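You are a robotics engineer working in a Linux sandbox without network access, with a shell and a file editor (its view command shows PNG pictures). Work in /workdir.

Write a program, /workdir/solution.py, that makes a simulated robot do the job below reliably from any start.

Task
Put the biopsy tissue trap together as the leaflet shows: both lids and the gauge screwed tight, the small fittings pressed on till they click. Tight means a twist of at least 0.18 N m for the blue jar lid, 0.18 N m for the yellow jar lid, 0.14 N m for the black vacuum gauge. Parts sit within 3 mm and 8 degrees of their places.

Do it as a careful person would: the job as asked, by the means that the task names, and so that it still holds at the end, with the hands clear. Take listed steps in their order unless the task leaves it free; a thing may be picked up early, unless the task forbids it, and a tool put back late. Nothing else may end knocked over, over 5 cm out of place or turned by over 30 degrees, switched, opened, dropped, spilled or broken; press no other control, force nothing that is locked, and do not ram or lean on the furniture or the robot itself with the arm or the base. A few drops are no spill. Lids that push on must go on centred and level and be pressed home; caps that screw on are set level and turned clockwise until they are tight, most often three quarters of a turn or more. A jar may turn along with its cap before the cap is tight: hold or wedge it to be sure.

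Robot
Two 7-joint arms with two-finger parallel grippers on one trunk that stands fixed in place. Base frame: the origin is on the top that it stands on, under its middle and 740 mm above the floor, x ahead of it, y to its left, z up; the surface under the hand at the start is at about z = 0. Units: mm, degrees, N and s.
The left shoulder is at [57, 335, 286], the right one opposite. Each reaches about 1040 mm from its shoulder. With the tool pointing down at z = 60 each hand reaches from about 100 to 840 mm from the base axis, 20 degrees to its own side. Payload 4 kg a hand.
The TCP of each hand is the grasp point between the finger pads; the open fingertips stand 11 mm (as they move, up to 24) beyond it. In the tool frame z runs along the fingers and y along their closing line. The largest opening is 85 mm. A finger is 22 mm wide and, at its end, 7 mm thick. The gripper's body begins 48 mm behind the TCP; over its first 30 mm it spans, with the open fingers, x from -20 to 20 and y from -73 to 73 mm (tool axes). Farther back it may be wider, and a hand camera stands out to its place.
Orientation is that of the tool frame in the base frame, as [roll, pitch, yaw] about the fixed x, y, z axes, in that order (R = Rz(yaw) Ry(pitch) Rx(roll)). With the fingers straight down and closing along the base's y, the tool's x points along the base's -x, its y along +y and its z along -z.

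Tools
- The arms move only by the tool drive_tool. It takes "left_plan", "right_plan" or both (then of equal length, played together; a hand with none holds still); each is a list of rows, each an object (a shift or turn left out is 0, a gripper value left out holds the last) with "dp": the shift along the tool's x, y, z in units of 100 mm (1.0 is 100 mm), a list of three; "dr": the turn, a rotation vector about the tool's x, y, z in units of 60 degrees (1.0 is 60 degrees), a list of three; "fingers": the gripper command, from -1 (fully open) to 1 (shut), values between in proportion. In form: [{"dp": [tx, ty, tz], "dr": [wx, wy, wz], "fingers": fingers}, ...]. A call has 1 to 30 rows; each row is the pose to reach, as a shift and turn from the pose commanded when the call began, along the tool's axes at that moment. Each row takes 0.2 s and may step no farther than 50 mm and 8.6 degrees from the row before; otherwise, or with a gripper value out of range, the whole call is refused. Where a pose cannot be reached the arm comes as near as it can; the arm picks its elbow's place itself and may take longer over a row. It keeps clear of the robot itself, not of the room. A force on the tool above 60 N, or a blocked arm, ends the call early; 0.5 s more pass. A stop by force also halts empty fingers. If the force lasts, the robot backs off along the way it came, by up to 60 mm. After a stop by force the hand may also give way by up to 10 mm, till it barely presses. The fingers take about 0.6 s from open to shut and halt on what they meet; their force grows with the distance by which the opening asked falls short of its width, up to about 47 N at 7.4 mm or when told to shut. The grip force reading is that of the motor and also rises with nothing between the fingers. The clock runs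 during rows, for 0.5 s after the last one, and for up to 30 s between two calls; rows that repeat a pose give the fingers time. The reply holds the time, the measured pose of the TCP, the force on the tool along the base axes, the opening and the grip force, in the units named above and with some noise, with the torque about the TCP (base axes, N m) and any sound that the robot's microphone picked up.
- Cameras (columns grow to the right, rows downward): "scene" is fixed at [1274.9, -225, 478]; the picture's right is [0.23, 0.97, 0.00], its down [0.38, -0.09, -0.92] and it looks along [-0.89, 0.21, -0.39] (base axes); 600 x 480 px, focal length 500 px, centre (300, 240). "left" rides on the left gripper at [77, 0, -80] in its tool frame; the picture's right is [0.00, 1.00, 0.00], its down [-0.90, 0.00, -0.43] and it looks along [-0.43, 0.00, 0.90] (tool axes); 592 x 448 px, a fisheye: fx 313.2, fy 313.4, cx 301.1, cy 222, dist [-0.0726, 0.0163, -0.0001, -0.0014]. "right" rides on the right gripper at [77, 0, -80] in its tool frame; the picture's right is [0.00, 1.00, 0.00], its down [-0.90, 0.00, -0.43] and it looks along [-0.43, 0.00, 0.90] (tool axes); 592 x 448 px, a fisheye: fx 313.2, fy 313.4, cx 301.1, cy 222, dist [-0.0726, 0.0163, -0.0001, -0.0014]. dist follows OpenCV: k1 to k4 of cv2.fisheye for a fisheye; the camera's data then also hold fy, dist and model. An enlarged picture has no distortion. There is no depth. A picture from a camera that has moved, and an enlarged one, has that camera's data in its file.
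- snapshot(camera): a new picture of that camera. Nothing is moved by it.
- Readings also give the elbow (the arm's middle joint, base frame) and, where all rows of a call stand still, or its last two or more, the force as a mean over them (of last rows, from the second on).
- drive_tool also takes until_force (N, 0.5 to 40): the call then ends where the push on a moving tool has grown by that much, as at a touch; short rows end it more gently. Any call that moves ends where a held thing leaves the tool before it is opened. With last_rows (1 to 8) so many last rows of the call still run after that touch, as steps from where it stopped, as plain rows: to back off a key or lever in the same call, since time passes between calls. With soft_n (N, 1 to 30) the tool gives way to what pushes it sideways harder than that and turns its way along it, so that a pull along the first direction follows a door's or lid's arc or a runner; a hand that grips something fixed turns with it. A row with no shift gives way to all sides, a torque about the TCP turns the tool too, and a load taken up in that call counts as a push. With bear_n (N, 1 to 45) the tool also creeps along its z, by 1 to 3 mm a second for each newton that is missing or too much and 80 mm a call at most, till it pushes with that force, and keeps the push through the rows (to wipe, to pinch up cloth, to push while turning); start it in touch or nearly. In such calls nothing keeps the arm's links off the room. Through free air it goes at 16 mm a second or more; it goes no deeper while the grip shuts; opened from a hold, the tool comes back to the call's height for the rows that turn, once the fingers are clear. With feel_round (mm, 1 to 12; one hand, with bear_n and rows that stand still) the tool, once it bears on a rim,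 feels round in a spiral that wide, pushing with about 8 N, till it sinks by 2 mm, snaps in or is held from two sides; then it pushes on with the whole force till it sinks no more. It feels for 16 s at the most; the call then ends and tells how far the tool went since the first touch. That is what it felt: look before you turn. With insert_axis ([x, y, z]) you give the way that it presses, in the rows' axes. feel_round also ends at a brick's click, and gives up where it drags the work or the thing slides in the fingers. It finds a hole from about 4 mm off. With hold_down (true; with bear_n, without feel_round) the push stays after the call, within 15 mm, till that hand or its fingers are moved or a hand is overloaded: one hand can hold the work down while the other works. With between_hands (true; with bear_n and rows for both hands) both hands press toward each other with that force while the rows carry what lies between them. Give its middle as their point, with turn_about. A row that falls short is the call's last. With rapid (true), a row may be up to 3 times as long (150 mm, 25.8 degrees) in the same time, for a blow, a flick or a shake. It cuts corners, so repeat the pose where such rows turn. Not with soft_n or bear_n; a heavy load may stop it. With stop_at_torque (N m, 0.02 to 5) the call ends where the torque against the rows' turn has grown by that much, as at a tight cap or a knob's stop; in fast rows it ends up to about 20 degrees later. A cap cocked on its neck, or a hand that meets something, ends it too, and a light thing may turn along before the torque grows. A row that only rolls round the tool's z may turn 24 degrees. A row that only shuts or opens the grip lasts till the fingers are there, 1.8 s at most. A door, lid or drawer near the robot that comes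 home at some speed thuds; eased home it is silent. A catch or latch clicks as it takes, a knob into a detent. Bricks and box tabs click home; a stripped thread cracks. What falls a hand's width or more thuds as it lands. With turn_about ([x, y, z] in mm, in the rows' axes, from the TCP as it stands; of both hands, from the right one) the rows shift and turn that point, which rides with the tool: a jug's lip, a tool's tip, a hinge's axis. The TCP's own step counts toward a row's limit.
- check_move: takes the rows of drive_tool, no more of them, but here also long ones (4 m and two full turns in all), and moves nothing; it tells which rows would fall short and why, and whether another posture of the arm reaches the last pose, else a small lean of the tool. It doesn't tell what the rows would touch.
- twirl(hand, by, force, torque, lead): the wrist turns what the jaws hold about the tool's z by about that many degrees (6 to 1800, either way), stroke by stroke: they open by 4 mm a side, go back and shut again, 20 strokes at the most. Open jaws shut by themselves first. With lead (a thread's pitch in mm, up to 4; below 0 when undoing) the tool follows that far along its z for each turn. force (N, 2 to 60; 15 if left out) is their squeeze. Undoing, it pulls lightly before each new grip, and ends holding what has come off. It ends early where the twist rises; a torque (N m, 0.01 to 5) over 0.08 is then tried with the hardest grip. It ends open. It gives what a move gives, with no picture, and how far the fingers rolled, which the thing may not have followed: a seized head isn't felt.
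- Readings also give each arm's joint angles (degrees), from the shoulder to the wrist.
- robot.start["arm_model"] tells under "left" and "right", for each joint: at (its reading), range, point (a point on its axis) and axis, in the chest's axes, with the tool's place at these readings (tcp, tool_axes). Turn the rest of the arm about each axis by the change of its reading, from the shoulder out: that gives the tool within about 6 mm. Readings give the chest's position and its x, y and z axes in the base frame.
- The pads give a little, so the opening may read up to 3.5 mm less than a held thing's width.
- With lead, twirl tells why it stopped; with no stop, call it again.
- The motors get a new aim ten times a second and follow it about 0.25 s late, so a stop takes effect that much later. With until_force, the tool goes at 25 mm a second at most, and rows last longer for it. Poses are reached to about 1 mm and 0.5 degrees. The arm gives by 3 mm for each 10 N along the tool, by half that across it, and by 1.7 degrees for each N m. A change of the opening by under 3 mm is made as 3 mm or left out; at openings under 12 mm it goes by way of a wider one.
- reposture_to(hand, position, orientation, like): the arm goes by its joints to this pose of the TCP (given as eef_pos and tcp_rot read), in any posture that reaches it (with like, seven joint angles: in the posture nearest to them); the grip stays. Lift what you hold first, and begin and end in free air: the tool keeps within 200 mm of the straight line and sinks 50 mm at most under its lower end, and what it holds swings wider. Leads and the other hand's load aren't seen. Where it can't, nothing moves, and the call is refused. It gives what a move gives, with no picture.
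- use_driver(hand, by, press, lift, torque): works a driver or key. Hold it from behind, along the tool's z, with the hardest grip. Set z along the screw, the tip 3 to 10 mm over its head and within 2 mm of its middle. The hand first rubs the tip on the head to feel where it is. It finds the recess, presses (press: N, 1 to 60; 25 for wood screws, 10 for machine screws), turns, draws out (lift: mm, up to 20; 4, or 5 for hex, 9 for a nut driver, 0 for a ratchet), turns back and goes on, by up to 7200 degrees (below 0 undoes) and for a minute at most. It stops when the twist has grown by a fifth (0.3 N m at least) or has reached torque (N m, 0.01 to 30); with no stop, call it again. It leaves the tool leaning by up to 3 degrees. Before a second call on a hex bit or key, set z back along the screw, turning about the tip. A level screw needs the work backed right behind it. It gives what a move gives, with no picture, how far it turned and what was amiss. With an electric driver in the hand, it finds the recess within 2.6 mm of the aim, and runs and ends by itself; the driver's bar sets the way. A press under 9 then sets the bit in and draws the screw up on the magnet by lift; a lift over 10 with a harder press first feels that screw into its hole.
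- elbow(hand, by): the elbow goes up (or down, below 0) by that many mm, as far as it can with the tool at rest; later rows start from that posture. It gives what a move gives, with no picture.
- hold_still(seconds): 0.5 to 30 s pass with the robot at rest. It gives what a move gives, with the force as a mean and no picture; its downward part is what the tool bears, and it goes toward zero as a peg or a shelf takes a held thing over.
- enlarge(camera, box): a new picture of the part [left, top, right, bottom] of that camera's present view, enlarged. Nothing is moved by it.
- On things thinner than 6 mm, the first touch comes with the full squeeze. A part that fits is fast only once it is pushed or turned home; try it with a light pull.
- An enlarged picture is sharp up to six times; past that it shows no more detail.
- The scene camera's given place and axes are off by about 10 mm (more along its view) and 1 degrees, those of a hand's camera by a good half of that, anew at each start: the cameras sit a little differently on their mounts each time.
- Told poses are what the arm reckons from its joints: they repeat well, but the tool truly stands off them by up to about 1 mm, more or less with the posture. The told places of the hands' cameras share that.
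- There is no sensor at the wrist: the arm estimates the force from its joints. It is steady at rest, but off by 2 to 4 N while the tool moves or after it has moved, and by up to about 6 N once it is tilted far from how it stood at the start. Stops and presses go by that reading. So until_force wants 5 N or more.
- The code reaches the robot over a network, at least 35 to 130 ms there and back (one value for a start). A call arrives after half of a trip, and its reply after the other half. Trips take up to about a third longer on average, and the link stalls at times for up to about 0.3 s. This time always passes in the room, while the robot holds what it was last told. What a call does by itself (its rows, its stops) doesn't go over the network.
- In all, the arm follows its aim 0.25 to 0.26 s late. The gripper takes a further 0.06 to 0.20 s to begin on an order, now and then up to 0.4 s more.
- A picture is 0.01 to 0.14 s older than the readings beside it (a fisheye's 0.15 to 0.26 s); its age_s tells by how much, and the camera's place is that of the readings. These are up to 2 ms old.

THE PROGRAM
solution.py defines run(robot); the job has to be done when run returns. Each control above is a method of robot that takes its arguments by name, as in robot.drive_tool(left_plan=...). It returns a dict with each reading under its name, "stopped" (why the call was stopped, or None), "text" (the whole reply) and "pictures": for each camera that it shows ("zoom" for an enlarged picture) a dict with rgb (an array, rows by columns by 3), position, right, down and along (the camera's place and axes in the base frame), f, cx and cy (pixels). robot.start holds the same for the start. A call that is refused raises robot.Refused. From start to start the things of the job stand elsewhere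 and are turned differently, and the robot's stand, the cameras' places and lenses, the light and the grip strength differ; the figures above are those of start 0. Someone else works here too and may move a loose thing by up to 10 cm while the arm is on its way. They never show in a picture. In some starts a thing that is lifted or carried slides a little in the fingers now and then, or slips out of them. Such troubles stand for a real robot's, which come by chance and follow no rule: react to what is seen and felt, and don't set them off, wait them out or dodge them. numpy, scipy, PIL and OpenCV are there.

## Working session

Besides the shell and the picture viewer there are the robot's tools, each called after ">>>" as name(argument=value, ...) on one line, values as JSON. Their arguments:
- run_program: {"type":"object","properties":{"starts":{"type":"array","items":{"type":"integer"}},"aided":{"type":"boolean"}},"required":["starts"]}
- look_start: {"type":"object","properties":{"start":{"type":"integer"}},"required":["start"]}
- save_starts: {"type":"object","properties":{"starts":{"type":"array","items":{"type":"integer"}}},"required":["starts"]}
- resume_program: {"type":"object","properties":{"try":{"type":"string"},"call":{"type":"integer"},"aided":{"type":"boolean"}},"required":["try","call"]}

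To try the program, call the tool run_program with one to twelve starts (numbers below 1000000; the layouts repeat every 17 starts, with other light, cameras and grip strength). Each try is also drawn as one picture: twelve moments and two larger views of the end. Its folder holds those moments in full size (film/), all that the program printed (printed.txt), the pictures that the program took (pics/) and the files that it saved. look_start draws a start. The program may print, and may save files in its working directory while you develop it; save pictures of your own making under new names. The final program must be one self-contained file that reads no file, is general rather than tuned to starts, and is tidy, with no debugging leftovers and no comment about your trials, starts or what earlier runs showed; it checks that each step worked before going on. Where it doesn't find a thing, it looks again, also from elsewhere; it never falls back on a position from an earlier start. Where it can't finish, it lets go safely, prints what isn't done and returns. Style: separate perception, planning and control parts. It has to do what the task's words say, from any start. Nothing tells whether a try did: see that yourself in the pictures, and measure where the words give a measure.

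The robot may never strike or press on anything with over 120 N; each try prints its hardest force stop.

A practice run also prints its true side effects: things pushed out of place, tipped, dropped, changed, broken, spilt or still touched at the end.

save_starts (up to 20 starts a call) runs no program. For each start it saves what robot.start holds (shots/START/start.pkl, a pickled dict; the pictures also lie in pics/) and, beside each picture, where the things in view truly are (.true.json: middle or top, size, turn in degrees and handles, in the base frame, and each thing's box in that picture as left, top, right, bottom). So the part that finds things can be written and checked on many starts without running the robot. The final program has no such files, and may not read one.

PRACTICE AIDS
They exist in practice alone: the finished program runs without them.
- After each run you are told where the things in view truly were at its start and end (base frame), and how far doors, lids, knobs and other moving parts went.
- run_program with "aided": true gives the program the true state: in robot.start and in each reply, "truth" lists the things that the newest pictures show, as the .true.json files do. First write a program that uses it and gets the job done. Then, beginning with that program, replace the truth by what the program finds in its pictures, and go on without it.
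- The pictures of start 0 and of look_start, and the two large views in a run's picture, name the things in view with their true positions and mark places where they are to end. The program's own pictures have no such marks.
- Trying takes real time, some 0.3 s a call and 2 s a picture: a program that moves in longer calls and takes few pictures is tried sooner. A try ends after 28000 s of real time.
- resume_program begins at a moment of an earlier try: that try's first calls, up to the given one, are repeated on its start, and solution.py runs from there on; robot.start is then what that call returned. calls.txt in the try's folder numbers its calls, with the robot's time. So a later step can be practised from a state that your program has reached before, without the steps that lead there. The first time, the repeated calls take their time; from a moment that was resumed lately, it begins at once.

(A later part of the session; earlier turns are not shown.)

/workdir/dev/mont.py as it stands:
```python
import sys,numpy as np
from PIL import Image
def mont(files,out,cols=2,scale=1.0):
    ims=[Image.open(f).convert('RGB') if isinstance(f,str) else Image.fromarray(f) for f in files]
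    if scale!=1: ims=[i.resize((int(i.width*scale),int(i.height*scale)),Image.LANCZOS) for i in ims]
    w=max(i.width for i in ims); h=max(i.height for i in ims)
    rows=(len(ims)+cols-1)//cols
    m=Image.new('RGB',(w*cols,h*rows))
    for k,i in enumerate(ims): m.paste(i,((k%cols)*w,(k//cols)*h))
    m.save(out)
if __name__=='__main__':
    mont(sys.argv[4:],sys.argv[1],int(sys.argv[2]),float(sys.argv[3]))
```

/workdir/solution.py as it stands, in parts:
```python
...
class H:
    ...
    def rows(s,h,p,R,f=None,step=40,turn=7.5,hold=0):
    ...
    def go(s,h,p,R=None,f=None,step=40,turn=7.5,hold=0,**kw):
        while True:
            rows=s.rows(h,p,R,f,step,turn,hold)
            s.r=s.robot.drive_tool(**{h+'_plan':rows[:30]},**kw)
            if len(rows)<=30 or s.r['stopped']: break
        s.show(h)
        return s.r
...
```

View /tmp/a.png

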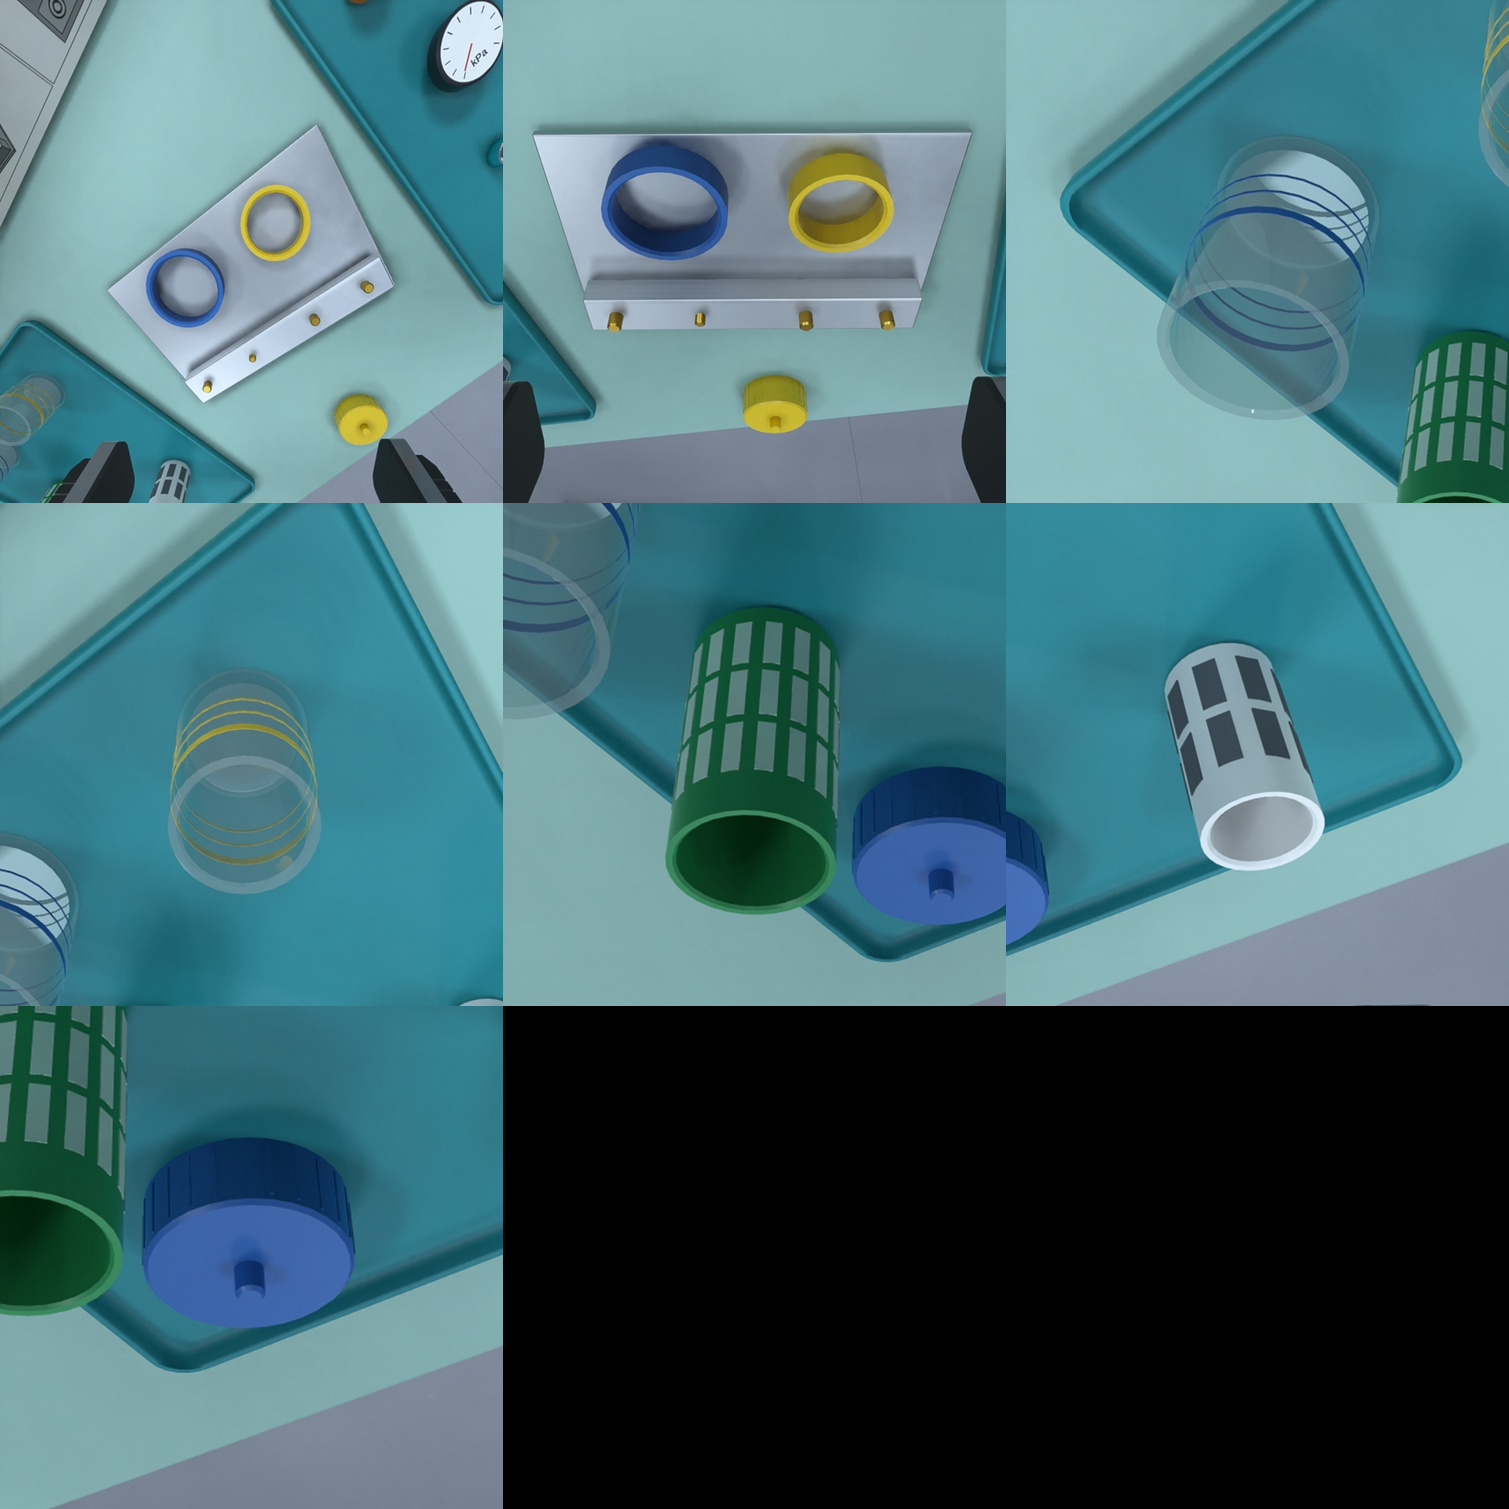

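View /tmp/b.png

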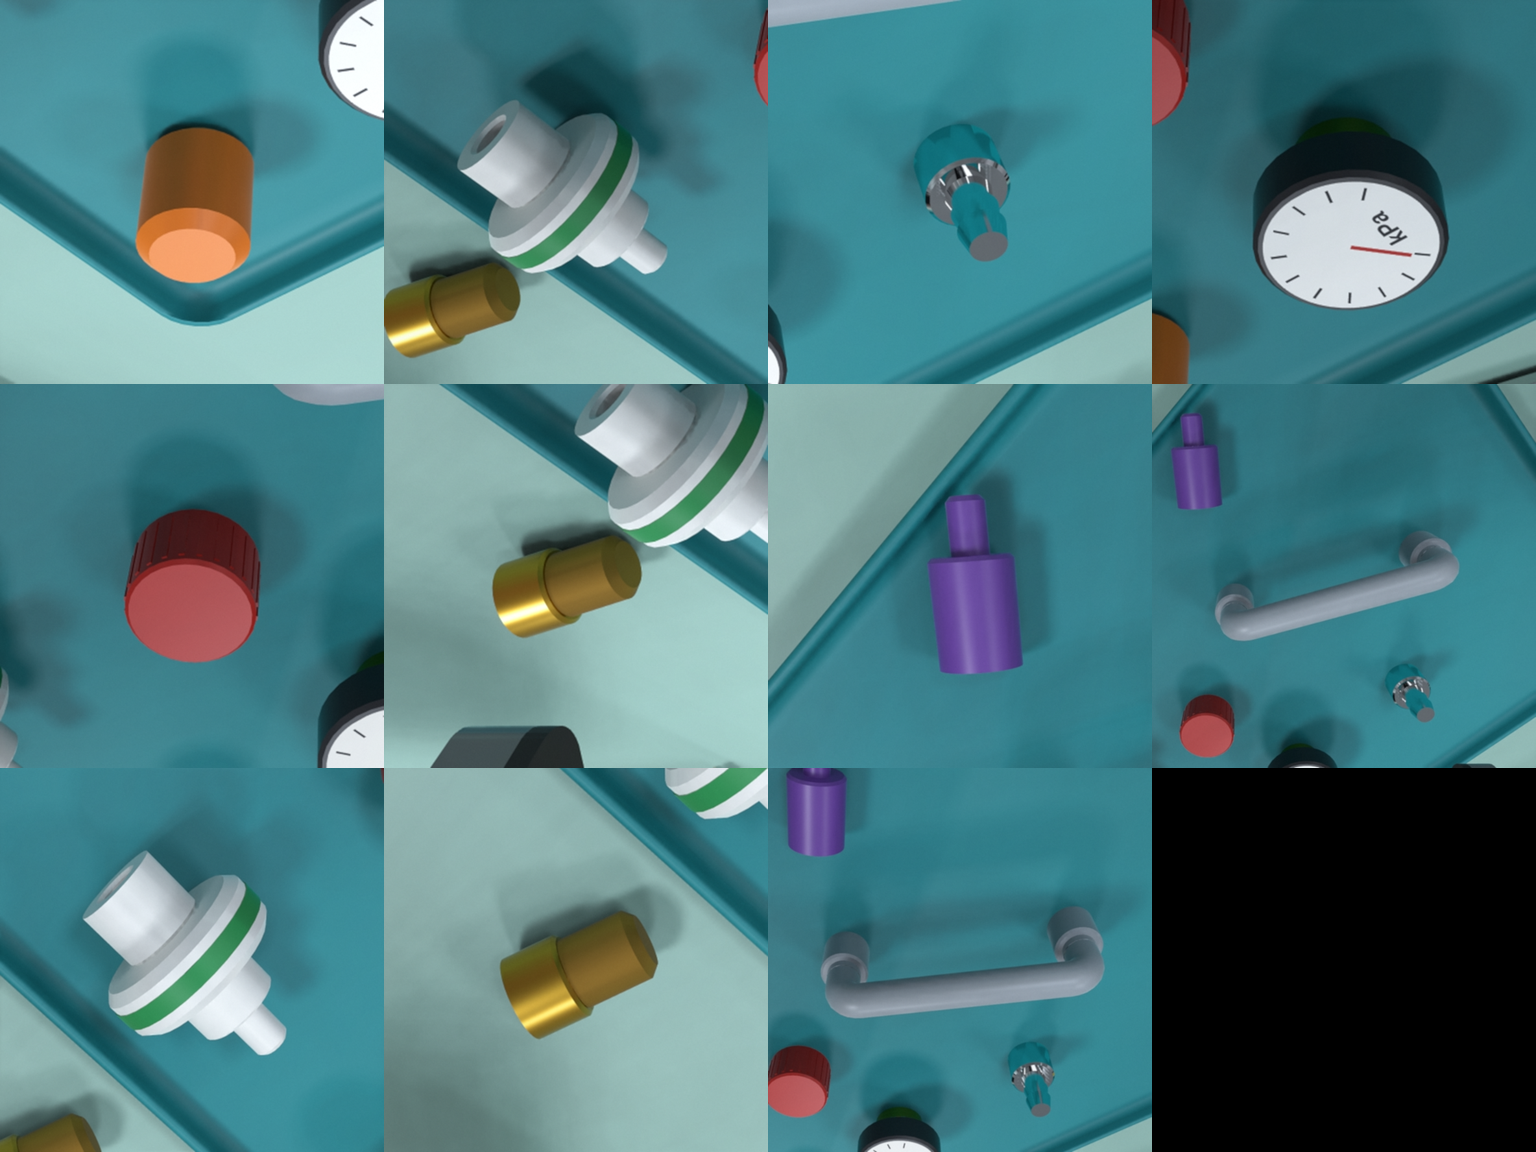

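```bash
cd /workdir/dev; cat > /tmp/k.py <<'EOF'
import pickle,numpy as np,re
from scipy.spatial.transform import Rotation as Rot
np.set_printoptions(precision=1,suppress=True,linewidth=200)
def fk(st,h,q):
    m=st['arm_model'][h]; C=np.array(st['chest axes']).T; c=np.array(st['chest position'])
    R=np.eye(3); t=np.zeros(3); pts=[];axs=[]
    for p,a,q0,qq in zip(m['point'],m['axis'],m['at'],q):
        p=np.array(p);a=np.array(a)/np.linalg.norm(a)
        pts.append(C@(R@p+t)+c); axs.append(C@R@a)
        Q=Rot.from_rotvec(a*np.radians(qq-q0)).as_matrix()
        t=R@(p-Q@p)+t; R=R@Q
    return C@(R@m['tcp']+t)+c, C@R@np.array(m['tool_axes']).T, np.array(pts), np.array(axs)
st=pickle.load(open('/workdir/shots/0/start.pkl','rb'))
for l in open('/workdir/runs/004_start0/printed.txt'):
    m=re.match(r't=\S+ (\w+) p=(\[.*?\]) rot=(\[.*?\]).*q=(\[.*?\])',l)
    if m:
        h=m[1];p,r,q=[np.array(eval(x)) for x in m.groups()[1:]]
        P,R,pts,_=fk(st,h,q)
        print(h,P-p,Rot.from_matrix(R@Rot.from_euler('xyz',r,degrees=True).as_matrix().T).as_rotvec(degrees=True),pts[3])
for s in [0,5]:
  st=pickle.load(open(f'/workdir/shots/{s}/start.pkl','rb'))
  for h in ['left','right']:
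    P,R,pts,axs=fk(st,h,[0]*7); print(h,P,R.round(2).tolist()); print(np.c_[pts,axs].T)
for s in [0,1,2,3,4,5,6,7,8,9,10,12,13,14,15,16]:
  st=pickle.load(open(f'/workdir/shots/{s}/start.pkl','rb'))
  c=st['pictures']['left'];d=st['pictures']['right']
  R=Rot.from_euler('xyz',st['left_tcp_rot'],degrees=True).as_matrix()
  print(s,st['left_joint angles'],st['right_joint angles'],R.T@(c['position']-st['left_eef_pos']),(R.T@c['along']).round(3).tolist(),c['rgb'].shape,c['f'],c['cx'],c['cy'],d['f'],c.get('model'),st['left_opening'])
EOF
python3 /tmp/k.py; python3 - <<'EOF'
import sys; sys.path.insert(0,'/workdir/dev')
from mont import *
import pickle
mont([pickle.load(open(f'/workdir/shots/{s}/start.pkl','rb'))['pictures']['right']['rgb'] for s in [0,1,2,3,4,6,7,8,9,10,12,13,14,15,16,5]],'/tmp/a.png',4,0.6)
EOF
```

```text
right [ 0.3 -0.4 -0.3] [-0.1  0.1 -0. ] [ 275.2 -228.6  633. ]
right [ 0.1 -0.  -0.2] [-0.  0.  0.] [ 141.  -304.2  698. ]
right [-0.5  0.3 -0.3] [-0.   0.1  0.1] [ 216.3 -322.7  676.6]
right [-0.2  0.1 -0.4] [0.  0.  0.1] [ 163.1 -339.7  693.8]
right [0.1 0.4 0.1] [ 0.  -0.1  0.1] [ 173.5 -366.6  689.5]
left [-0.7 -0.1 -0.6] [0.  0.1 0. ] [ 27.  311.9 705. ]
left [0.2 0.1 0. ] [ 0.  -0.1 -0. ] [331.9 561.8 508.1]
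left [ 0.2 -0.1  0.1] [-0.1 -0.   0.1] [343.9 605.9 428.3]
left [-0.   0.5 -0. ] [ 0.  -0.   0.1] [397.1 502.5 469.3]
left [-0.1 -0.3  0.1] [-0.1 -0.   0. ] [256.8 334.5 657.9]
left [-0.3 -0.2  0.3] [-0. -0.  0.] [333.7 500.7 556.1]
left [ 0.  -0.1 -0. ] [ 0. -0. -0.] [300.1 651.9 411.7]
left [  60.   328.7 1330.4] [[-1.0, 0.0, 0.0], [-0.0, -1.0, -0.0], [0.0, -0.0, 1.0]]
[[  59.9   59.9   59.9   59.9   59.9   59.9   60. ]
 [ 330.   335.4  341.8  335.4  329.   328.8  328.6]
 [ 157.5  285.8  496.2  706.6  915.  1020.9 1188.3]
 [   0.    -0.     0.    -0.     0.    -0.     0. ]
 [   0.     1.    -0.     1.    -0.     1.    -0. ]
 [  -1.     0.     1.     0.     1.     0.     1. ]]
right [  60.2 -328.6 1330.5] [[-1.0, 0.0, 0.0], [-0.0, -1.0, -0.0], [0.0, -0.0, 1.0]]
[[  60.1   60.1   60.1   60.1   60.1   60.2   60.2]
 [-330.  -335.3 -341.8 -335.4 -329.  -328.8 -328.6]
 [ 157.5  285.8  496.2  706.6  915.  1021.  1188.4]
 [   0.    -0.     0.    -0.    -0.    -0.    -0. ]
 [   0.     1.    -0.     1.     0.     1.     0. ]
 [   1.     0.    -1.    -0.    -1.     0.    -1. ]]
left [  60.   328.8 1330.6] [[-1.0, 0.0, -0.0], [-0.0, -1.0, 0.0], [-0.0, 0.0, 1.0]]
[[  60.    60.    60.    60.    60.    60.    60. ]
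 [ 330.1  335.5  341.9  335.4  329.1  328.9  328.8]
 [ 157.6  285.9  496.3  706.7  915.1 1021.1 1188.5]
 [   0.    -0.     0.    -0.    -0.    -0.    -0. ]
 [   0.     1.     0.     1.    -0.     1.     0. ]
 [  -1.     0.     1.    -0.     1.    -0.     1. ]]
right [  60.1 -328.6 1330.6] [[-1.0, 0.0, 0.0], [-0.0, -1.0, 0.0], [0.0, 0.0, 1.0]]
[[  60.2   60.2   60.1   60.1   60.1   60.1   60.2]
 [-329.9 -335.3 -341.7 -335.3 -328.9 -328.7 -328.6]
 [ 157.6  285.9  496.3  706.7  915.1 1021.1 1188.6]
 [   0.    -0.     0.    -0.     0.    -0.    -0. ]
 [   0.     1.     0.     1.     0.     1.    -0. ]
 [   1.     0.    -1.     0.    -1.    -0.    -1. ]]
0 [-33.0, 20.2, -50.9, 94.1, 16.2, 73.5, 159.2] [13.7, 26.2, -28.0, 85.5, 12.7, 71.4, 136.6] [ 76.7  -0.1 -80. ] [-0.43, -0.001, 0.903] (448, 592, 3) 313.2 301.1 222.0 313.2 fisheye 85.1
1 [-16.9, 21.6, -37.1, 90.9, 13.6, 72.0, 157.4] [-3.6, 18.7, -39.2, 88.6, 12.0, 76.9, 143.2] [ 77.   -0.1 -80.4] [-0.429, 0.001, 0.903] (448, 592, 3) 313.2 301.1 222.0 313.2 fisheye 85.1
2 [-35.3, 32.6, -77.1, 81.1, 31.7, 90.7, 140.9] [5.9, 21.0, -31.1, 87.7, 11.1, 74.3, 141.7] [ 77.2   0.1 -80.5] [-0.429, -0.001, 0.903] (448, 592, 3) 313.2 301.1 222.0 313.2 fisheye 85.2
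3 [-40.7, 40.8, -71.9, 83.8, 38.8, 83.1, 148.6] [18.2, 22.6, -20.6, 78.2, 7.7, 80.5, 141.2] [ 77.   -0.1 -80.5] [-0.431, 0.001, 0.902] (448, 592, 3) 313.2 301.1 222.0 313.2 fisheye 85.1
4 [27.6, 24.7, 57.7, 81.2, -20.7, 85.2, -150.7] [13.7, 24.8, -26.9, 84.4, 11.4, 73.5, 138.4] [ 77.1   0.1 -80.5] [-0.431, 0.001, 0.903] (448, 592, 3) 313.2 301.1 222.0 313.2 fisheye 85.2
5 [24.6, 33.3, 58.9, 81.9, -28.5, 80.6, -145.5] [-9.8, 24.5, 34.9, 75.1, -13.8, 84.5, -136.5] [ 77.2  -0.1 -80.4] [-0.431, -0.001, 0.903] (448, 592, 3) 313.2 301.1 222.0 313.2 fisheye 85.3
6 [120.4, -40.4, 76.8, 94.8, 39.3, 94.6, 136.3] [12.1, 25.1, -28.2, 86.9, 12.2, 71.2, 138.0] [ 76.6  -0.  -80.4] [-0.431, -0.0, 0.902] (448, 592, 3) 313.2 301.1 222.0 313.2 fisheye 85.1
7 [-47.7, 28.1, -79.7, 86.7, 27.6, 88.1, 148.3] [6.5, 21.9, -34.0, 80.4, 12.2, 81.4, 139.6] [ 77.4   0.2 -80.1] [-0.431, 0.002, 0.902] (448, 592, 3) 313.2 301.1 222.0 313.2 fisheye 85.2
8 [-37.5, 25.5, -62.9, 93.3, 23.5, 75.8, 150.9] [-9.7, 33.3, -48.0, 81.7, 24.9, 76.0, 140.4] [ 76.8  -0.  -80.5] [-0.431, -0.001, 0.902] (448, 592, 3) 313.2 301.1 222.0 313.2 fisheye 85.2
9 [-35.1, 24.0, -60.1, 90.2, 21.2, 78.0, 152.6] [1.5, 22.0, -35.5, 92.1, 13.4, 70.2, 140.4] [ 76.9   0.2 -80.2] [-0.431, -0.0, 0.903] (448, 592, 3) 313.2 301.1 222.0 313.2 fisheye 85.1
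10 [-109.4, -43.5, -66.2, 100.9, -39.4, 97.7, -135.5] [20.6, 22.6, -17.5, 77.8, 6.7, 80.6, 142.0] [ 76.6   0.  -80.2] [-0.429, -0.0, 0.903] (448, 592, 3) 313.2 301.1 222.0 313.2 fisheye 85.1
12 [-51.4, 29.9, -76.0, 101.5, 30.4, 73.0, 147.7] [9.6, 24.7, -30.8, 87.3, 13.0, 71.6, 137.8] [ 77.2  -0.2 -80.3] [-0.431, -0.001, 0.903] (448, 592, 3) 313.2 301.1 222.0 313.2 fisheye 85.3
13 [-43.7, 35.6, -97.1, 98.0, 35.3, 87.6, 123.3] [40.3, 18.1, -4.9, 83.0, 1.5, 79.0, 134.8] [ 77.    0.3 -80.2] [-0.43, 0.001, 0.903] (448, 592, 3) 313.2 301.1 222.0 313.2 fisheye 85.2
14 [28.3, 29.6, 61.8, 85.7, -26.2, 80.3, -145.3] [37.6, 18.2, -6.8, 90.2, 2.2, 71.8, 135.2] [ 76.7  -0.3 -80.4] [-0.431, 0.003, 0.902] (448, 592, 3) 313.2 301.1 222.0 313.2 fisheye 85.2
15 [26.6, 19.0, 54.4, 84.0, -15.4, 84.7, -152.2] [14.1, 23.3, -26.2, 80.3, 10.3, 78.8, 139.5] [ 77.3  -0.1 -80.1] [-0.43, -0.0, 0.903] (448, 592, 3) 313.2 301.1 222.0 313.2 fisheye 85.2
16 [12.9, 30.7, 47.8, 75.6, -22.5, 83.1, -146.7] [10.7, 25.1, -30.6, 85.5, 13.1, 73.0, 137.2] [ 77.   -0.3 -80.4] [-0.43, -0.0, 0.903] (448, 592, 3) 313.2 301.1 222.0 313.2 fisheye 85.2
```

View /tmp/a.png

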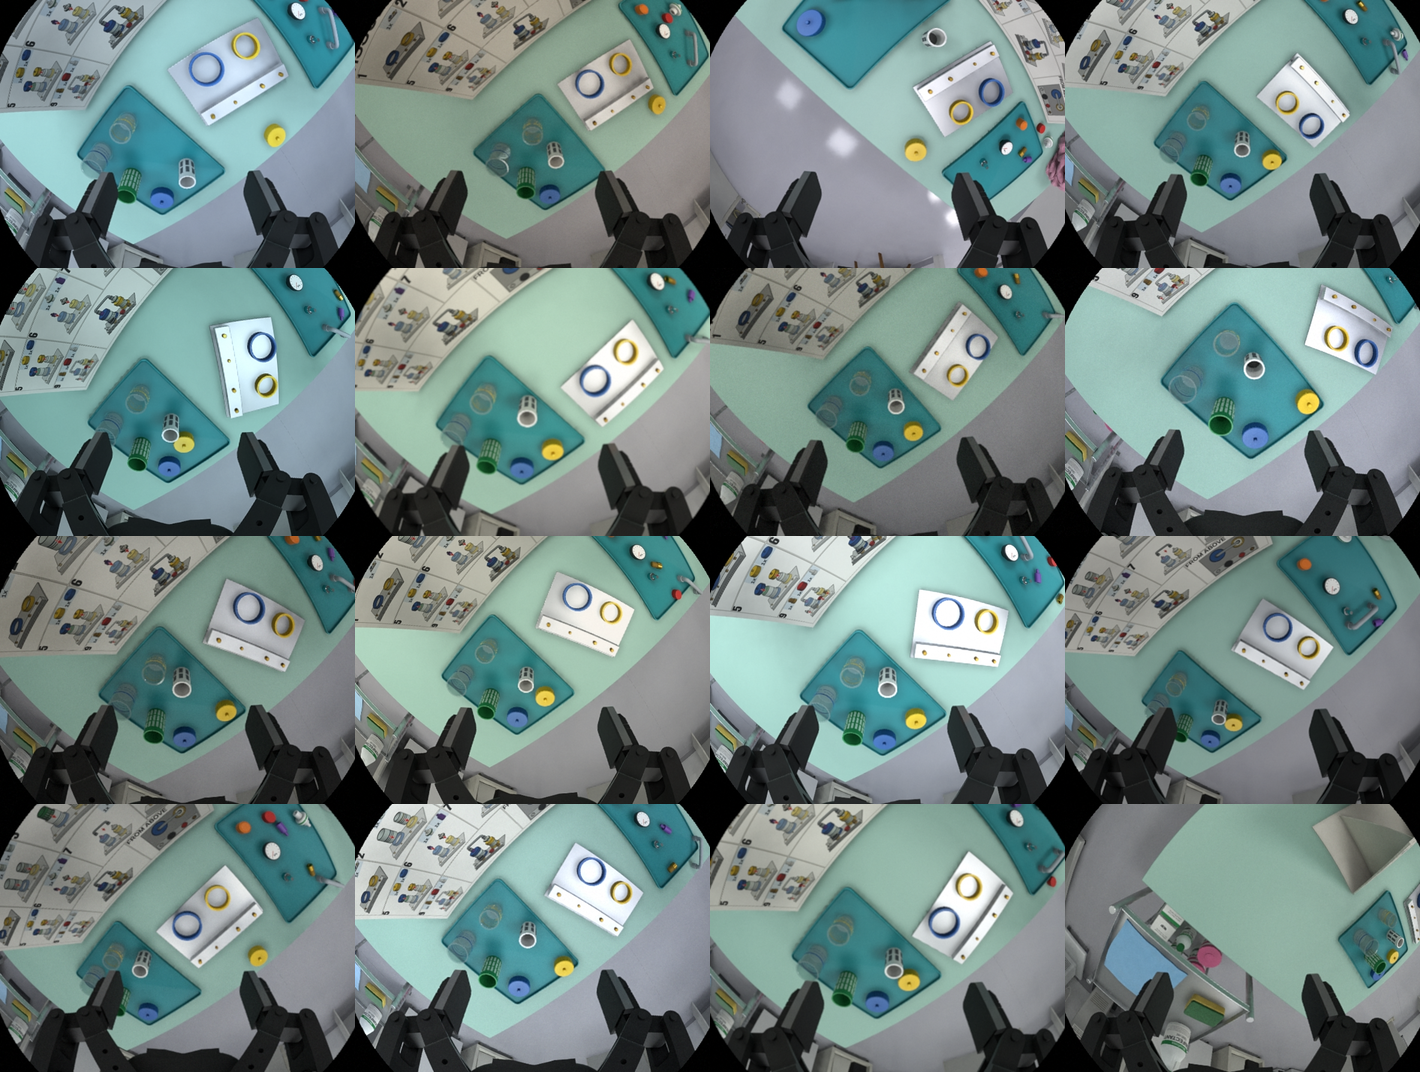

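```bash
cd /workdir/dev; cat > base1.py <<'EOF'
import numpy as np, time, pickle, json
from scipy.spatial.transform import Rotation as Rot
from PIL import Image
np.set_printoptions(precision=2, suppress=True, linewidth=200)
UP=np.array([0,0,1.])
def rpy(r): return Rot.from_euler('xyz', r, degrees=True).as_matrix()
def turn(v): return Rot.from_rotvec(np.asarray(v,float),degrees=True).as_matrix()
def rotvec(R): return Rot.from_matrix(R).as_rotvec(degrees=True)
def wrap(a): return (a+180)%360-180
def unit(v):
    v=np.array(v,float); return v/np.linalg.norm(v)
FLIP=np.diag([1.,-1,-1])
def down(yaw,lean=(0,0)): return turn([lean[0],lean[1],0])@turn([0,0,yaw])@FLIP
def split(R):
    z=-R[:,2]; ax=np.cross(UP,z); s=np.linalg.norm(ax)
    lean=ax/s*np.degrees(np.arctan2(s,z[2])) if s>1e-9 else np.zeros(3)
    M=turn(-lean)@R
    return np.degrees(np.arctan2(M[1,0],M[0,0])),lean[:2]
class Arm:
    def __init__(s,rig,name):
        s.rig=rig; s.name=name; s.side=1 if name=='left' else -1
        s.S=np.array([60,330*s.side,285.8])
    def get(s,k): return s.rig.r[s.name+'_'+k]
    @property
    def p(s): return np.array(s.get('eef_pos'),float)
    @property
    def R(s): return rpy(s.get('tcp_rot'))
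    @property
    def q(s): return np.array(s.get('joint angles'),float)
    def ik(s,p,R):
        L1,L2,L3=420.8,314.3,309.5
        d=p-L3*R[:,2]-s.S; az=np.arctan2(d[1],d[0]); c=(d@d-L1**2-L2**2)/(2*L1*L2)
        q4=np.arccos(np.clip(c,-1,1)); q2=np.arctan2(np.hypot(d[0],d[1]),d[2])-np.arctan2(L2*np.sin(q4),L1+L2*np.cos(q4))
        M=Rot.from_euler('ZY',[az,q2+q4]).as_matrix().T@R@np.diag([-1.,-1,1])
        a,b,c=Rot.from_matrix(M).as_euler('ZYZ')
        return np.degrees([-s.side*az,q2,0,q4,s.side*a,b,s.side*c])
    def call(s,fn,**kw):
        t=time.time()
        r=getattr(s.rig.robot,fn)(**kw); s.rig.r=r; s.show(fn); return r
    def drive(s,rows,**kw): return s.call('drive_tool',**{s.name+'_plan':rows},**kw)
    def follow(s,poses,f=None,**kw):
        for k in range(0,len(poses),30):
            p0,R0=s.p,s.R; rows=[]
            for p,R in poses[k:k+30]:
                row={'dp':[float(x) for x in R0.T@(p-p0)/100],'dr':[float(x) for x in rotvec(R0.T@R)/60]}
                if f is not None: row['fingers']=f
                rows.append(row)
            r=s.drive(rows,**kw)
            if r['stopped']: break
        return r
    def line(s,p,R,step=40,rate=7.5):
        p0,R0=s.p,s.R; y0,l0=split(R0); y1,l1=split(R)
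        az=lambda x: np.degrees(np.arctan2(*(x-s.S)[1::-1]))
        y0=az(p0)+wrap(y0-az(p0)+s.side*s.q[6]*1)-s.side*s.q[6]; y1=az(p)+wrap(y1-az(p))
        n=int(max(1,np.ceil(np.linalg.norm(p-p0)/step),np.ceil((abs(y1-y0)+np.linalg.norm(l1-l0))/rate)))
        return [(p0+(p-p0)*t,down(y0+(y1-y0)*t,l0+(l1-l0)*t)) for t in np.arange(1,n+1)/n]
    def go(s,p,R=None,f=None,step=40,hold=0,**kw):
        p=np.array(p,float); R=s.R if R is None else R
        return s.follow(s.line(p,R,step)+[(p,R)]*hold,f,**kw)
    def fine(s,p,R=None,n=2):
        p=np.array(p,float); R=s.R if R is None else R
        for _ in range(n):
            if np.linalg.norm(s.p-p)<0.25 and np.linalg.norm(rotvec(s.R.T@R))<0.2: break
            s.follow([(p,R)]*2)
    def repost(s,p,R):
        p=np.array(p,float)
        return s.call('reposture_to',hand=s.name,position=[float(x) for x in p],orientation=[float(x) for x in Rot.from_matrix(R).as_euler('xyz',degrees=True)],like=[float(x) for x in s.ik(p,R)])
    def show(s,fn=''):
        r=s.rig.r; y,l=split(s.R)
        print(f"t={r['clock']} {s.name[0]} {fn[:5]} p={s.p} y={y:.1f} l={l.round(1)} F={s.get('ft_force')} M={s.get('moment')} op={s.get('opening')} ff={s.get('finger_force')} q={s.q.round().astype(int)}"+(f" STOP={r['stopped']}" if r['stopped'] else ''))
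        extra=[l for l in r['text'].split('\n') if not l.startswith(('clock','left_','right_','chest')) and 'joints allow' not in l]
        if extra: print('   TEXT',extra)
    def cam(s):
        c=dict(s.rig.robot.start['pictures'][s.name]); p,R=s.p,s.R
        c['position']=p+R@[77,0,-80.]; c['right']=R[:,1]; c['down']=R@[-0.902,0,-0.431]; c['along']=R@[-0.431,0,0.902]
        return c
    def zoom(s,P,rad,tag=''):
        c=s.cam(); u=proj(c,P)[0]; k=rad*c['f']/np.linalg.norm(np.array(P)-c['position'])
        pic=s.rig.robot.enlarge(camera=s.name,box=[float(u[0]-k),float(u[1]-k),float(u[0]+k),float(u[1]+k)])['pictures']['zoom']
        s.keep(pic,tag)
    def snap(s,tag=''):
        s.keep(s.rig.robot.snapshot(camera=s.name)['pictures'][s.name],tag)
    def keep(s,pic,tag):
        s.rig.log.append(dict(pic=pic,hand=s.name,tag=tag,p=s.p,R=s.R,q=s.q,opening=s.get('opening')))
    def view(s,P,yaw,dist,lean=(0,0),off=15):
        R=down(yaw,lean); ray=np.array([-np.sin(np.radians(off)),0,np.cos(np.radians(off))])
        s.go(np.array(P)-R@(np.array([77,0,-80.])+dist*ray),R,hold=1)
class Rig:
    def __init__(s,robot):
        s.robot=robot; s.r=robot.start; s.L=Arm(s,'left'); s.Rt=Arm(s,'right'); s.log=[]
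    def save(s,name='log.pkl'):
        pickle.dump(dict(log=s.log,truth=s.robot.start.get('truth')),open(name,'wb'))
def proj(cam,P):
    A=np.array([cam['right'],cam['down'],cam['along']])
    q=(np.atleast_2d(P)-np.array(cam['position']))@A.T
    if cam.get('model')=='fisheye':
        r=np.hypot(q[:,0],q[:,1])+1e-9; th=np.arctan2(r,q[:,2]); k=cam['dist']
        d=th*(1+k[0]*th**2+k[1]*th**4+k[2]*th**6+k[3]*th**8)
        return np.c_[cam['f']*d*q[:,0]/r+cam['cx'],cam['fy']*d*q[:,1]/r+cam['cy']]
    return np.c_[cam['f']*q[:,0]/q[:,2]+cam['cx'],cam['f']*q[:,1]/q[:,2]+cam['cy']]
EOF
cat > e3.py <<'EOF'
def run(robot):
    t0=time.time()
    g=Rig(robot); L,Rt=g.L,g.Rt
    T={t['name']:t for t in robot.start['truth']}
    C=lambda n: np.array(T[n]['centre'])
    L.go(L.p+[0,0,70]); Rt.go(Rt.p+[0,0,90])
    L.repost([400,420,340],down(15)); Rt.repost([450,-150,340],down(25))
    S=C('trap stand')
    for A,other,park,y0 in [(Rt,L,[450,-350,340],45),(L,Rt,[400,420,340],-40)]:
        A.go([430,15,340])
        for yaw in [-135,-45,45,135]:
            A.view(S,y0+yaw,290); A.zoom(S,115,'stand')
        for lean in [(22,22),(-22,-22)] :
            A.view(S,y0,290,lean if A is L else (lean[0]*.3,-abs(lean[1]))); A.zoom(S,115,'stand')
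        if A is Rt:
            for yaw,lean in [(20,(0,0)),(-100,(0,0)),(170,(0,-15))]:
                A.view([600,-170,40],yaw,300,lean)
                for n in ['collecting jar','overflow jar','green tissue basket','white float cage','blue jar lid']:
                    A.zoom(C(n),52,n)
            A.view(C('yellow jar lid'),170,220,(0,-15)); A.zoom(C('yellow jar lid'),35,'yellow jar lid')
            A.view(C('yellow jar lid'),40,220); A.zoom(C('yellow jar lid'),35,'yellow jar lid')
            A.go([450,-50,340],down(30)); A.go(park)
        else:
            for yaw,lean in [(-45,(0,0)),(45,(-12,18)),(-140,(15,-10))]:
                A.view([250,170,15],yaw,270,lean)
                for n in ['orange float','white air filter','silver hose barb','black vacuum gauge','red regulator knob','brass silencer','purple check valve','grey link pipe']:
                    A.zoom(C(n),60 if 'pipe' in n else 32,n)
            A.go([400,200,250],down(0))
    # the hand itself, from the scene camera
    for yaw,f in [(80,-1),(-10,-1),(-10,1),(80,1)]:
        L.go([600,50,200],down(yaw),f=f,hold=4); L.fine([600,50,200],down(yaw))
        c=robot.start['pictures']['scene']; u=proj(c,[600,50,300])[0]
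        L.keep(robot.enlarge(camera='scene',box=[u[0]-125,u[1]-100,u[0]+125,u[1]+100])['pictures']['zoom'],'hand')
    g.save(); print('real',time.time()-t0)
EOF
cat base1.py e3.py > ../solution.py
```

```text
(no output)
```

>>> run_program(starts=[0], aided=true)

```text
start 0: the program crashed; ended at 47 s after 23 calls; force stops 0; side effects: none; picture: runs/005_start0/film.png
truly, at the start (base frame, mm): trap stand middle [411.0, 15.0, 16.0], turned 124.0 degrees; collecting jar middle [578.0, -256.0, 39.0], turned 135.0 degrees; overflow jar middle [508.0, -185.0, 32.0], turned 135.0 degrees; green tissue basket middle [641.0, -194.0, 42.0], turned 135.0 degrees; white float cage middle [610.0, -71.0, 35.0], turned 42.0 degrees; orange float middle [231.0, 81.0, 18.0], turned 135.0 degrees; grey link pipe middle [275.0, 244.0, 24.0], turned -164.0 degrees; blue jar lid middle [706.0, -129.0, 20.0], turned 135.0 degrees; yellow jar lid middle [540.0, 121.0, 16.0], turned -150.0 degrees; purple check valve middle [220.0, 293.0, 13.0], turned -176.0 degrees; white air filter middle [171.0, 131.0, 22.0], turned 45.0 degrees; silver hose barb middle [318.0, 191.0, 20.0], turned 135.0 degrees; black vacuum gauge middle [269.0, 141.0, 17.0], turned 135.0 degrees; red regulator knob middle [221.0, 170.0, 13.0], turned 42.0 degrees; brass silencer middle [135.0, 78.0, 9.0], turned 25.0 degrees; trap leaflet middle [257.0, -212.0, 133.0], turned 139.0 degrees
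truly, at the end (base frame, mm): trap stand middle [411.0, 15.0, 16.0], turned 124.0 degrees; collecting jar middle [578.0, -256.0, 39.0], turned 135.0 degrees; overflow jar middle [508.0, -185.0, 32.0], turned 135.0 degrees; green tissue basket middle [641.0, -194.0, 42.0], turned 135.0 degrees; white float cage middle [610.0, -71.0, 35.0], turned 42.0 degrees; orange float middle [231.0, 81.0, 18.0], turned 135.0 degrees; grey link pipe middle [275.0, 244.0, 24.0], turned -164.0 degrees; blue jar lid middle [706.0, -129.0, 20.0], turned 135.0 degrees; yellow jar lid middle [540.0, 121.0, 16.0], turned -150.0 degrees; purple check valve middle [220.0, 293.0, 13.0], turned -176.0 degrees; white air filter middle [171.0, 131.0, 22.0], turned 45.0 degrees; silver hose barb middle [318.0, 191.0, 20.0], turned 135.0 degrees; black vacuum gauge middle [269.0, 141.0, 17.0], turned 135.0 degrees; red regulator knob middle [221.0, 170.0, 13.0], turned 42.0 degrees; brass silencer middle [135.0, 78.0, 9.0], turned 25.0 degrees; trap jar tray middle [608.0, -155.0, 6.0], turned 135.0 degrees
 ff=0.0 q=[-34  18 -52  84  14  85 162]
t=2.2 r drive p=[453.4 -82.9 346.8] y=179.9 l=[ 0.1 -0.1] F=[1.3, 1.4, -0.5] M=[-0.33, 0.3, 0.15] op=85.1 ff=0.0 q=[ 14  24 -29  72  11  87 138]
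t=11.1 l repos p=[400.3 419.4 339.3] y=14.9 l=[0.2 0.1] F=[-1.1, -1.8, -0.4] M=[0.45, -0.08, -0.12] op=85.1 ff=0.1 q=[-18   6  -4  94   1  80  -1]
t=18.9 r repos p=[ 450.  -149.9  340.2] y=25.2 l=[-0.  -0.1] F=[0.0, 2.8, 0.8] M=[-0.71, 0.02, 0.12] op=85.1 ff=0.0 q=[25 16  0 81  0 83  0]
t=21.2 r drive p=[430.6  14.5 339.8] y=25.2 l=[-0.  -0.1] F=[0.9, -0.1, 0.2] M=[-0.18, 0.16, 0.38] op=85.1 ff=0.1 q=[ 41  27  -4  65   2  88 -19]
t=26.0 r drive p=[410.4  17.9 216.4] y=-90.1 l=[0.2 0.1] F=[1.3, 1.4, -0.1] M=[-0.39, 0.26, 0.22] op=85.1 ff=0.1 q=[  57   30   20   85  -11   67 -125]
t=29.6 r drive p=[409.5  15.1 216.4] y=-0.1 l=[-0.4  0. ] F=[0.2, 1.8, 0.1] M=[-0.47, -0.08, -0.13] op=85.1 ff=0.2 q=[ 44  29  -1  85   1  66 -46]
t=33.1 r drive p=[410.9  12.9 216. ] y=90.2 l=[ 0.  -0.2] F=[0.5, 0.4, -0.4] M=[-0.15, 0.12, 0.26] op=85.1 ff=0.0 q=[ 30  31 -23  85  13  67  35]
t=36.7 r drive p=[413.1  14.5 215.6] y=179.8 l=[0.1 0.2] F=[0.5, 0.7, 0.9] M=[-0.18, 0.13, 0.23] op=85.1 ff=0.1 q=[ 18  37 -46  83  27  71 114]
t=42.1 r drive p=[335.1  -8.  199.8] y=45.0 l=[  6.6 -22. ] F=[1.6, 1.2, -1.2] M=[-0.19, 0.33, 0.02] op=85.1 ff=0.0 q=[ 54  13  -8 119  32  36 -41]
t=43.4 r drive p=[334.4  35.6 200. ] y=44.9 l=[ -6.8 -21.9] F=[0.8, 0.3, 0.4] M=[-0.19, 0.36, 0.14] op=85.1 ff=0.1 q=[ 62  25  -9 101  32  58 -43]
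t=46.2 r drive p=[ 600.8 -169.5  249.2] y=20.1 l=[ 0.2 -0. ] F=[-0.4, 1.8, 0.0] M=[-0.6, 0.06, 0.32] op=85.1 ff=0.0 q=[13 38 -6 64  4 79  1]
Traceback (most recent call last):
  File "solution.py", line 119, in run
    A.zoom(C(n),52,n)
    ~~~~~~^^^^^^^^^^^
  File "solution.py", line 79, in zoom
    pic=s.rig.robot.enlarge(camera=s.name,box=[float(u[0]-k),float(u[1]-k),float(u[0]+k),float(u[1]+k)])['pictures']['zoom']
        ~~~~~~~~~~~~~~~~~~~^^^^^^^^^^^^^^^^^^^^^^^^^^^^^^^^^^^^^^^^^^^^^^^^^^^^^^^^^^^^^^^^^^^^^^^^^^^^^
Refused: -1.9038059692954903 is not a number from 0 to 448
```

```bash
cd /workdir; D=$(ls -d runs/* | tail -1); ls $D; cut -c1-220 $D/printed.txt | sed 's/F=.*op=/op=/' | head -40
```

```text
calls.txt
film
film.png
pics
printed.txt
solution.py
t=1.0 l drive p=[454.  299.6 355.6] y=-180.0 l=[-0.  -0.2] op=85.1 ff=0.0 q=[-34  18 -52  84  14  85 162]
t=2.2 r drive p=[453.4 -82.9 346.8] y=179.9 l=[ 0.1 -0.1] op=85.1 ff=0.0 q=[ 14  24 -29  72  11  87 138]
t=11.1 l repos p=[400.3 419.4 339.3] y=14.9 l=[0.2 0.1] op=85.1 ff=0.1 q=[-18   6  -4  94   1  80  -1]
t=18.9 r repos p=[ 450.  -149.9  340.2] y=25.2 l=[-0.  -0.1] op=85.1 ff=0.0 q=[25 16  0 81  0 83  0]
t=21.2 r drive p=[430.6  14.5 339.8] y=25.2 l=[-0.  -0.1] op=85.1 ff=0.1 q=[ 41  27  -4  65   2  88 -19]
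t=26.0 r drive p=[410.4  17.9 216.4] y=-90.1 l=[0.2 0.1] op=85.1 ff=0.1 q=[  57   30   20   85  -11   67 -125]
t=29.6 r drive p=[409.5  15.1 216.4] y=-0.1 l=[-0.4  0. ] op=85.1 ff=0.2 q=[ 44  29  -1  85   1  66 -46]
t=33.1 r drive p=[410.9  12.9 216. ] y=90.2 l=[ 0.  -0.2] op=85.1 ff=0.0 q=[ 30  31 -23  85  13  67  35]
t=36.7 r drive p=[413.1  14.5 215.6] y=179.8 l=[0.1 0.2] op=85.1 ff=0.1 q=[ 18  37 -46  83  27  71 114]
t=42.1 r drive p=[335.1  -8.  199.8] y=45.0 l=[  6.6 -22. ] op=85.1 ff=0.0 q=[ 54  13  -8 119  32  36 -41]
t=43.4 r drive p=[334.4  35.6 200. ] y=44.9 l=[ -6.8 -21.9] op=85.1 ff=0.1 q=[ 62  25  -9 101  32  58 -43]
t=46.2 r drive p=[ 600.8 -169.5  249.2] y=20.1 l=[ 0.2 -0. ] op=85.1 ff=0.0 q=[13 38 -6 64  4 79  1]
Traceback (most recent call last):
  File "solution.py", line 119, in run
    A.zoom(C(n),52,n)
    ~~~~~~^^^^^^^^^^^
  File "solution.py", line 79, in zoom
    pic=s.rig.robot.enlarge(camera=s.name,box=[float(u[0]-k),float(u[1]-k),float(u[0]+k),float(u[1]+k)])['pictures']['zoom']
        ~~~~~~~~~~~~~~~~~~~^^^^^^^^^^^^^^^^^^^^^^^^^^^^^^^^^^^^^^^^^^^^^^^^^^^^^^^^^^^^^^^^^^^^^^^^^^^^^
Refused: -1.9038059692954903 is not a number from 0 to 448
```

```bash
cd /workdir/dev; python3 - <<'EOF'
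s=open('base1.py').read()
s=s.replace("box=[float(u[0]-k),float(u[1]-k),float(u[0]+k),float(u[1]+k)]","box=[float(x) for x in np.clip([u[0]-k,u[1]-k,u[0]+k,u[1]+k],0,[592,448,592,448])]")
open('base1.py','w').write(s)
s=open('e3.py').read()
s=s.replace("lean if A is L else (lean[0]*.3,-abs(lean[1]))","(lean[0],-12)")
open('e3.py','w').write(s)
EOF
cat base1.py e3.py > ../solution.py
```

```text
(no output)
```

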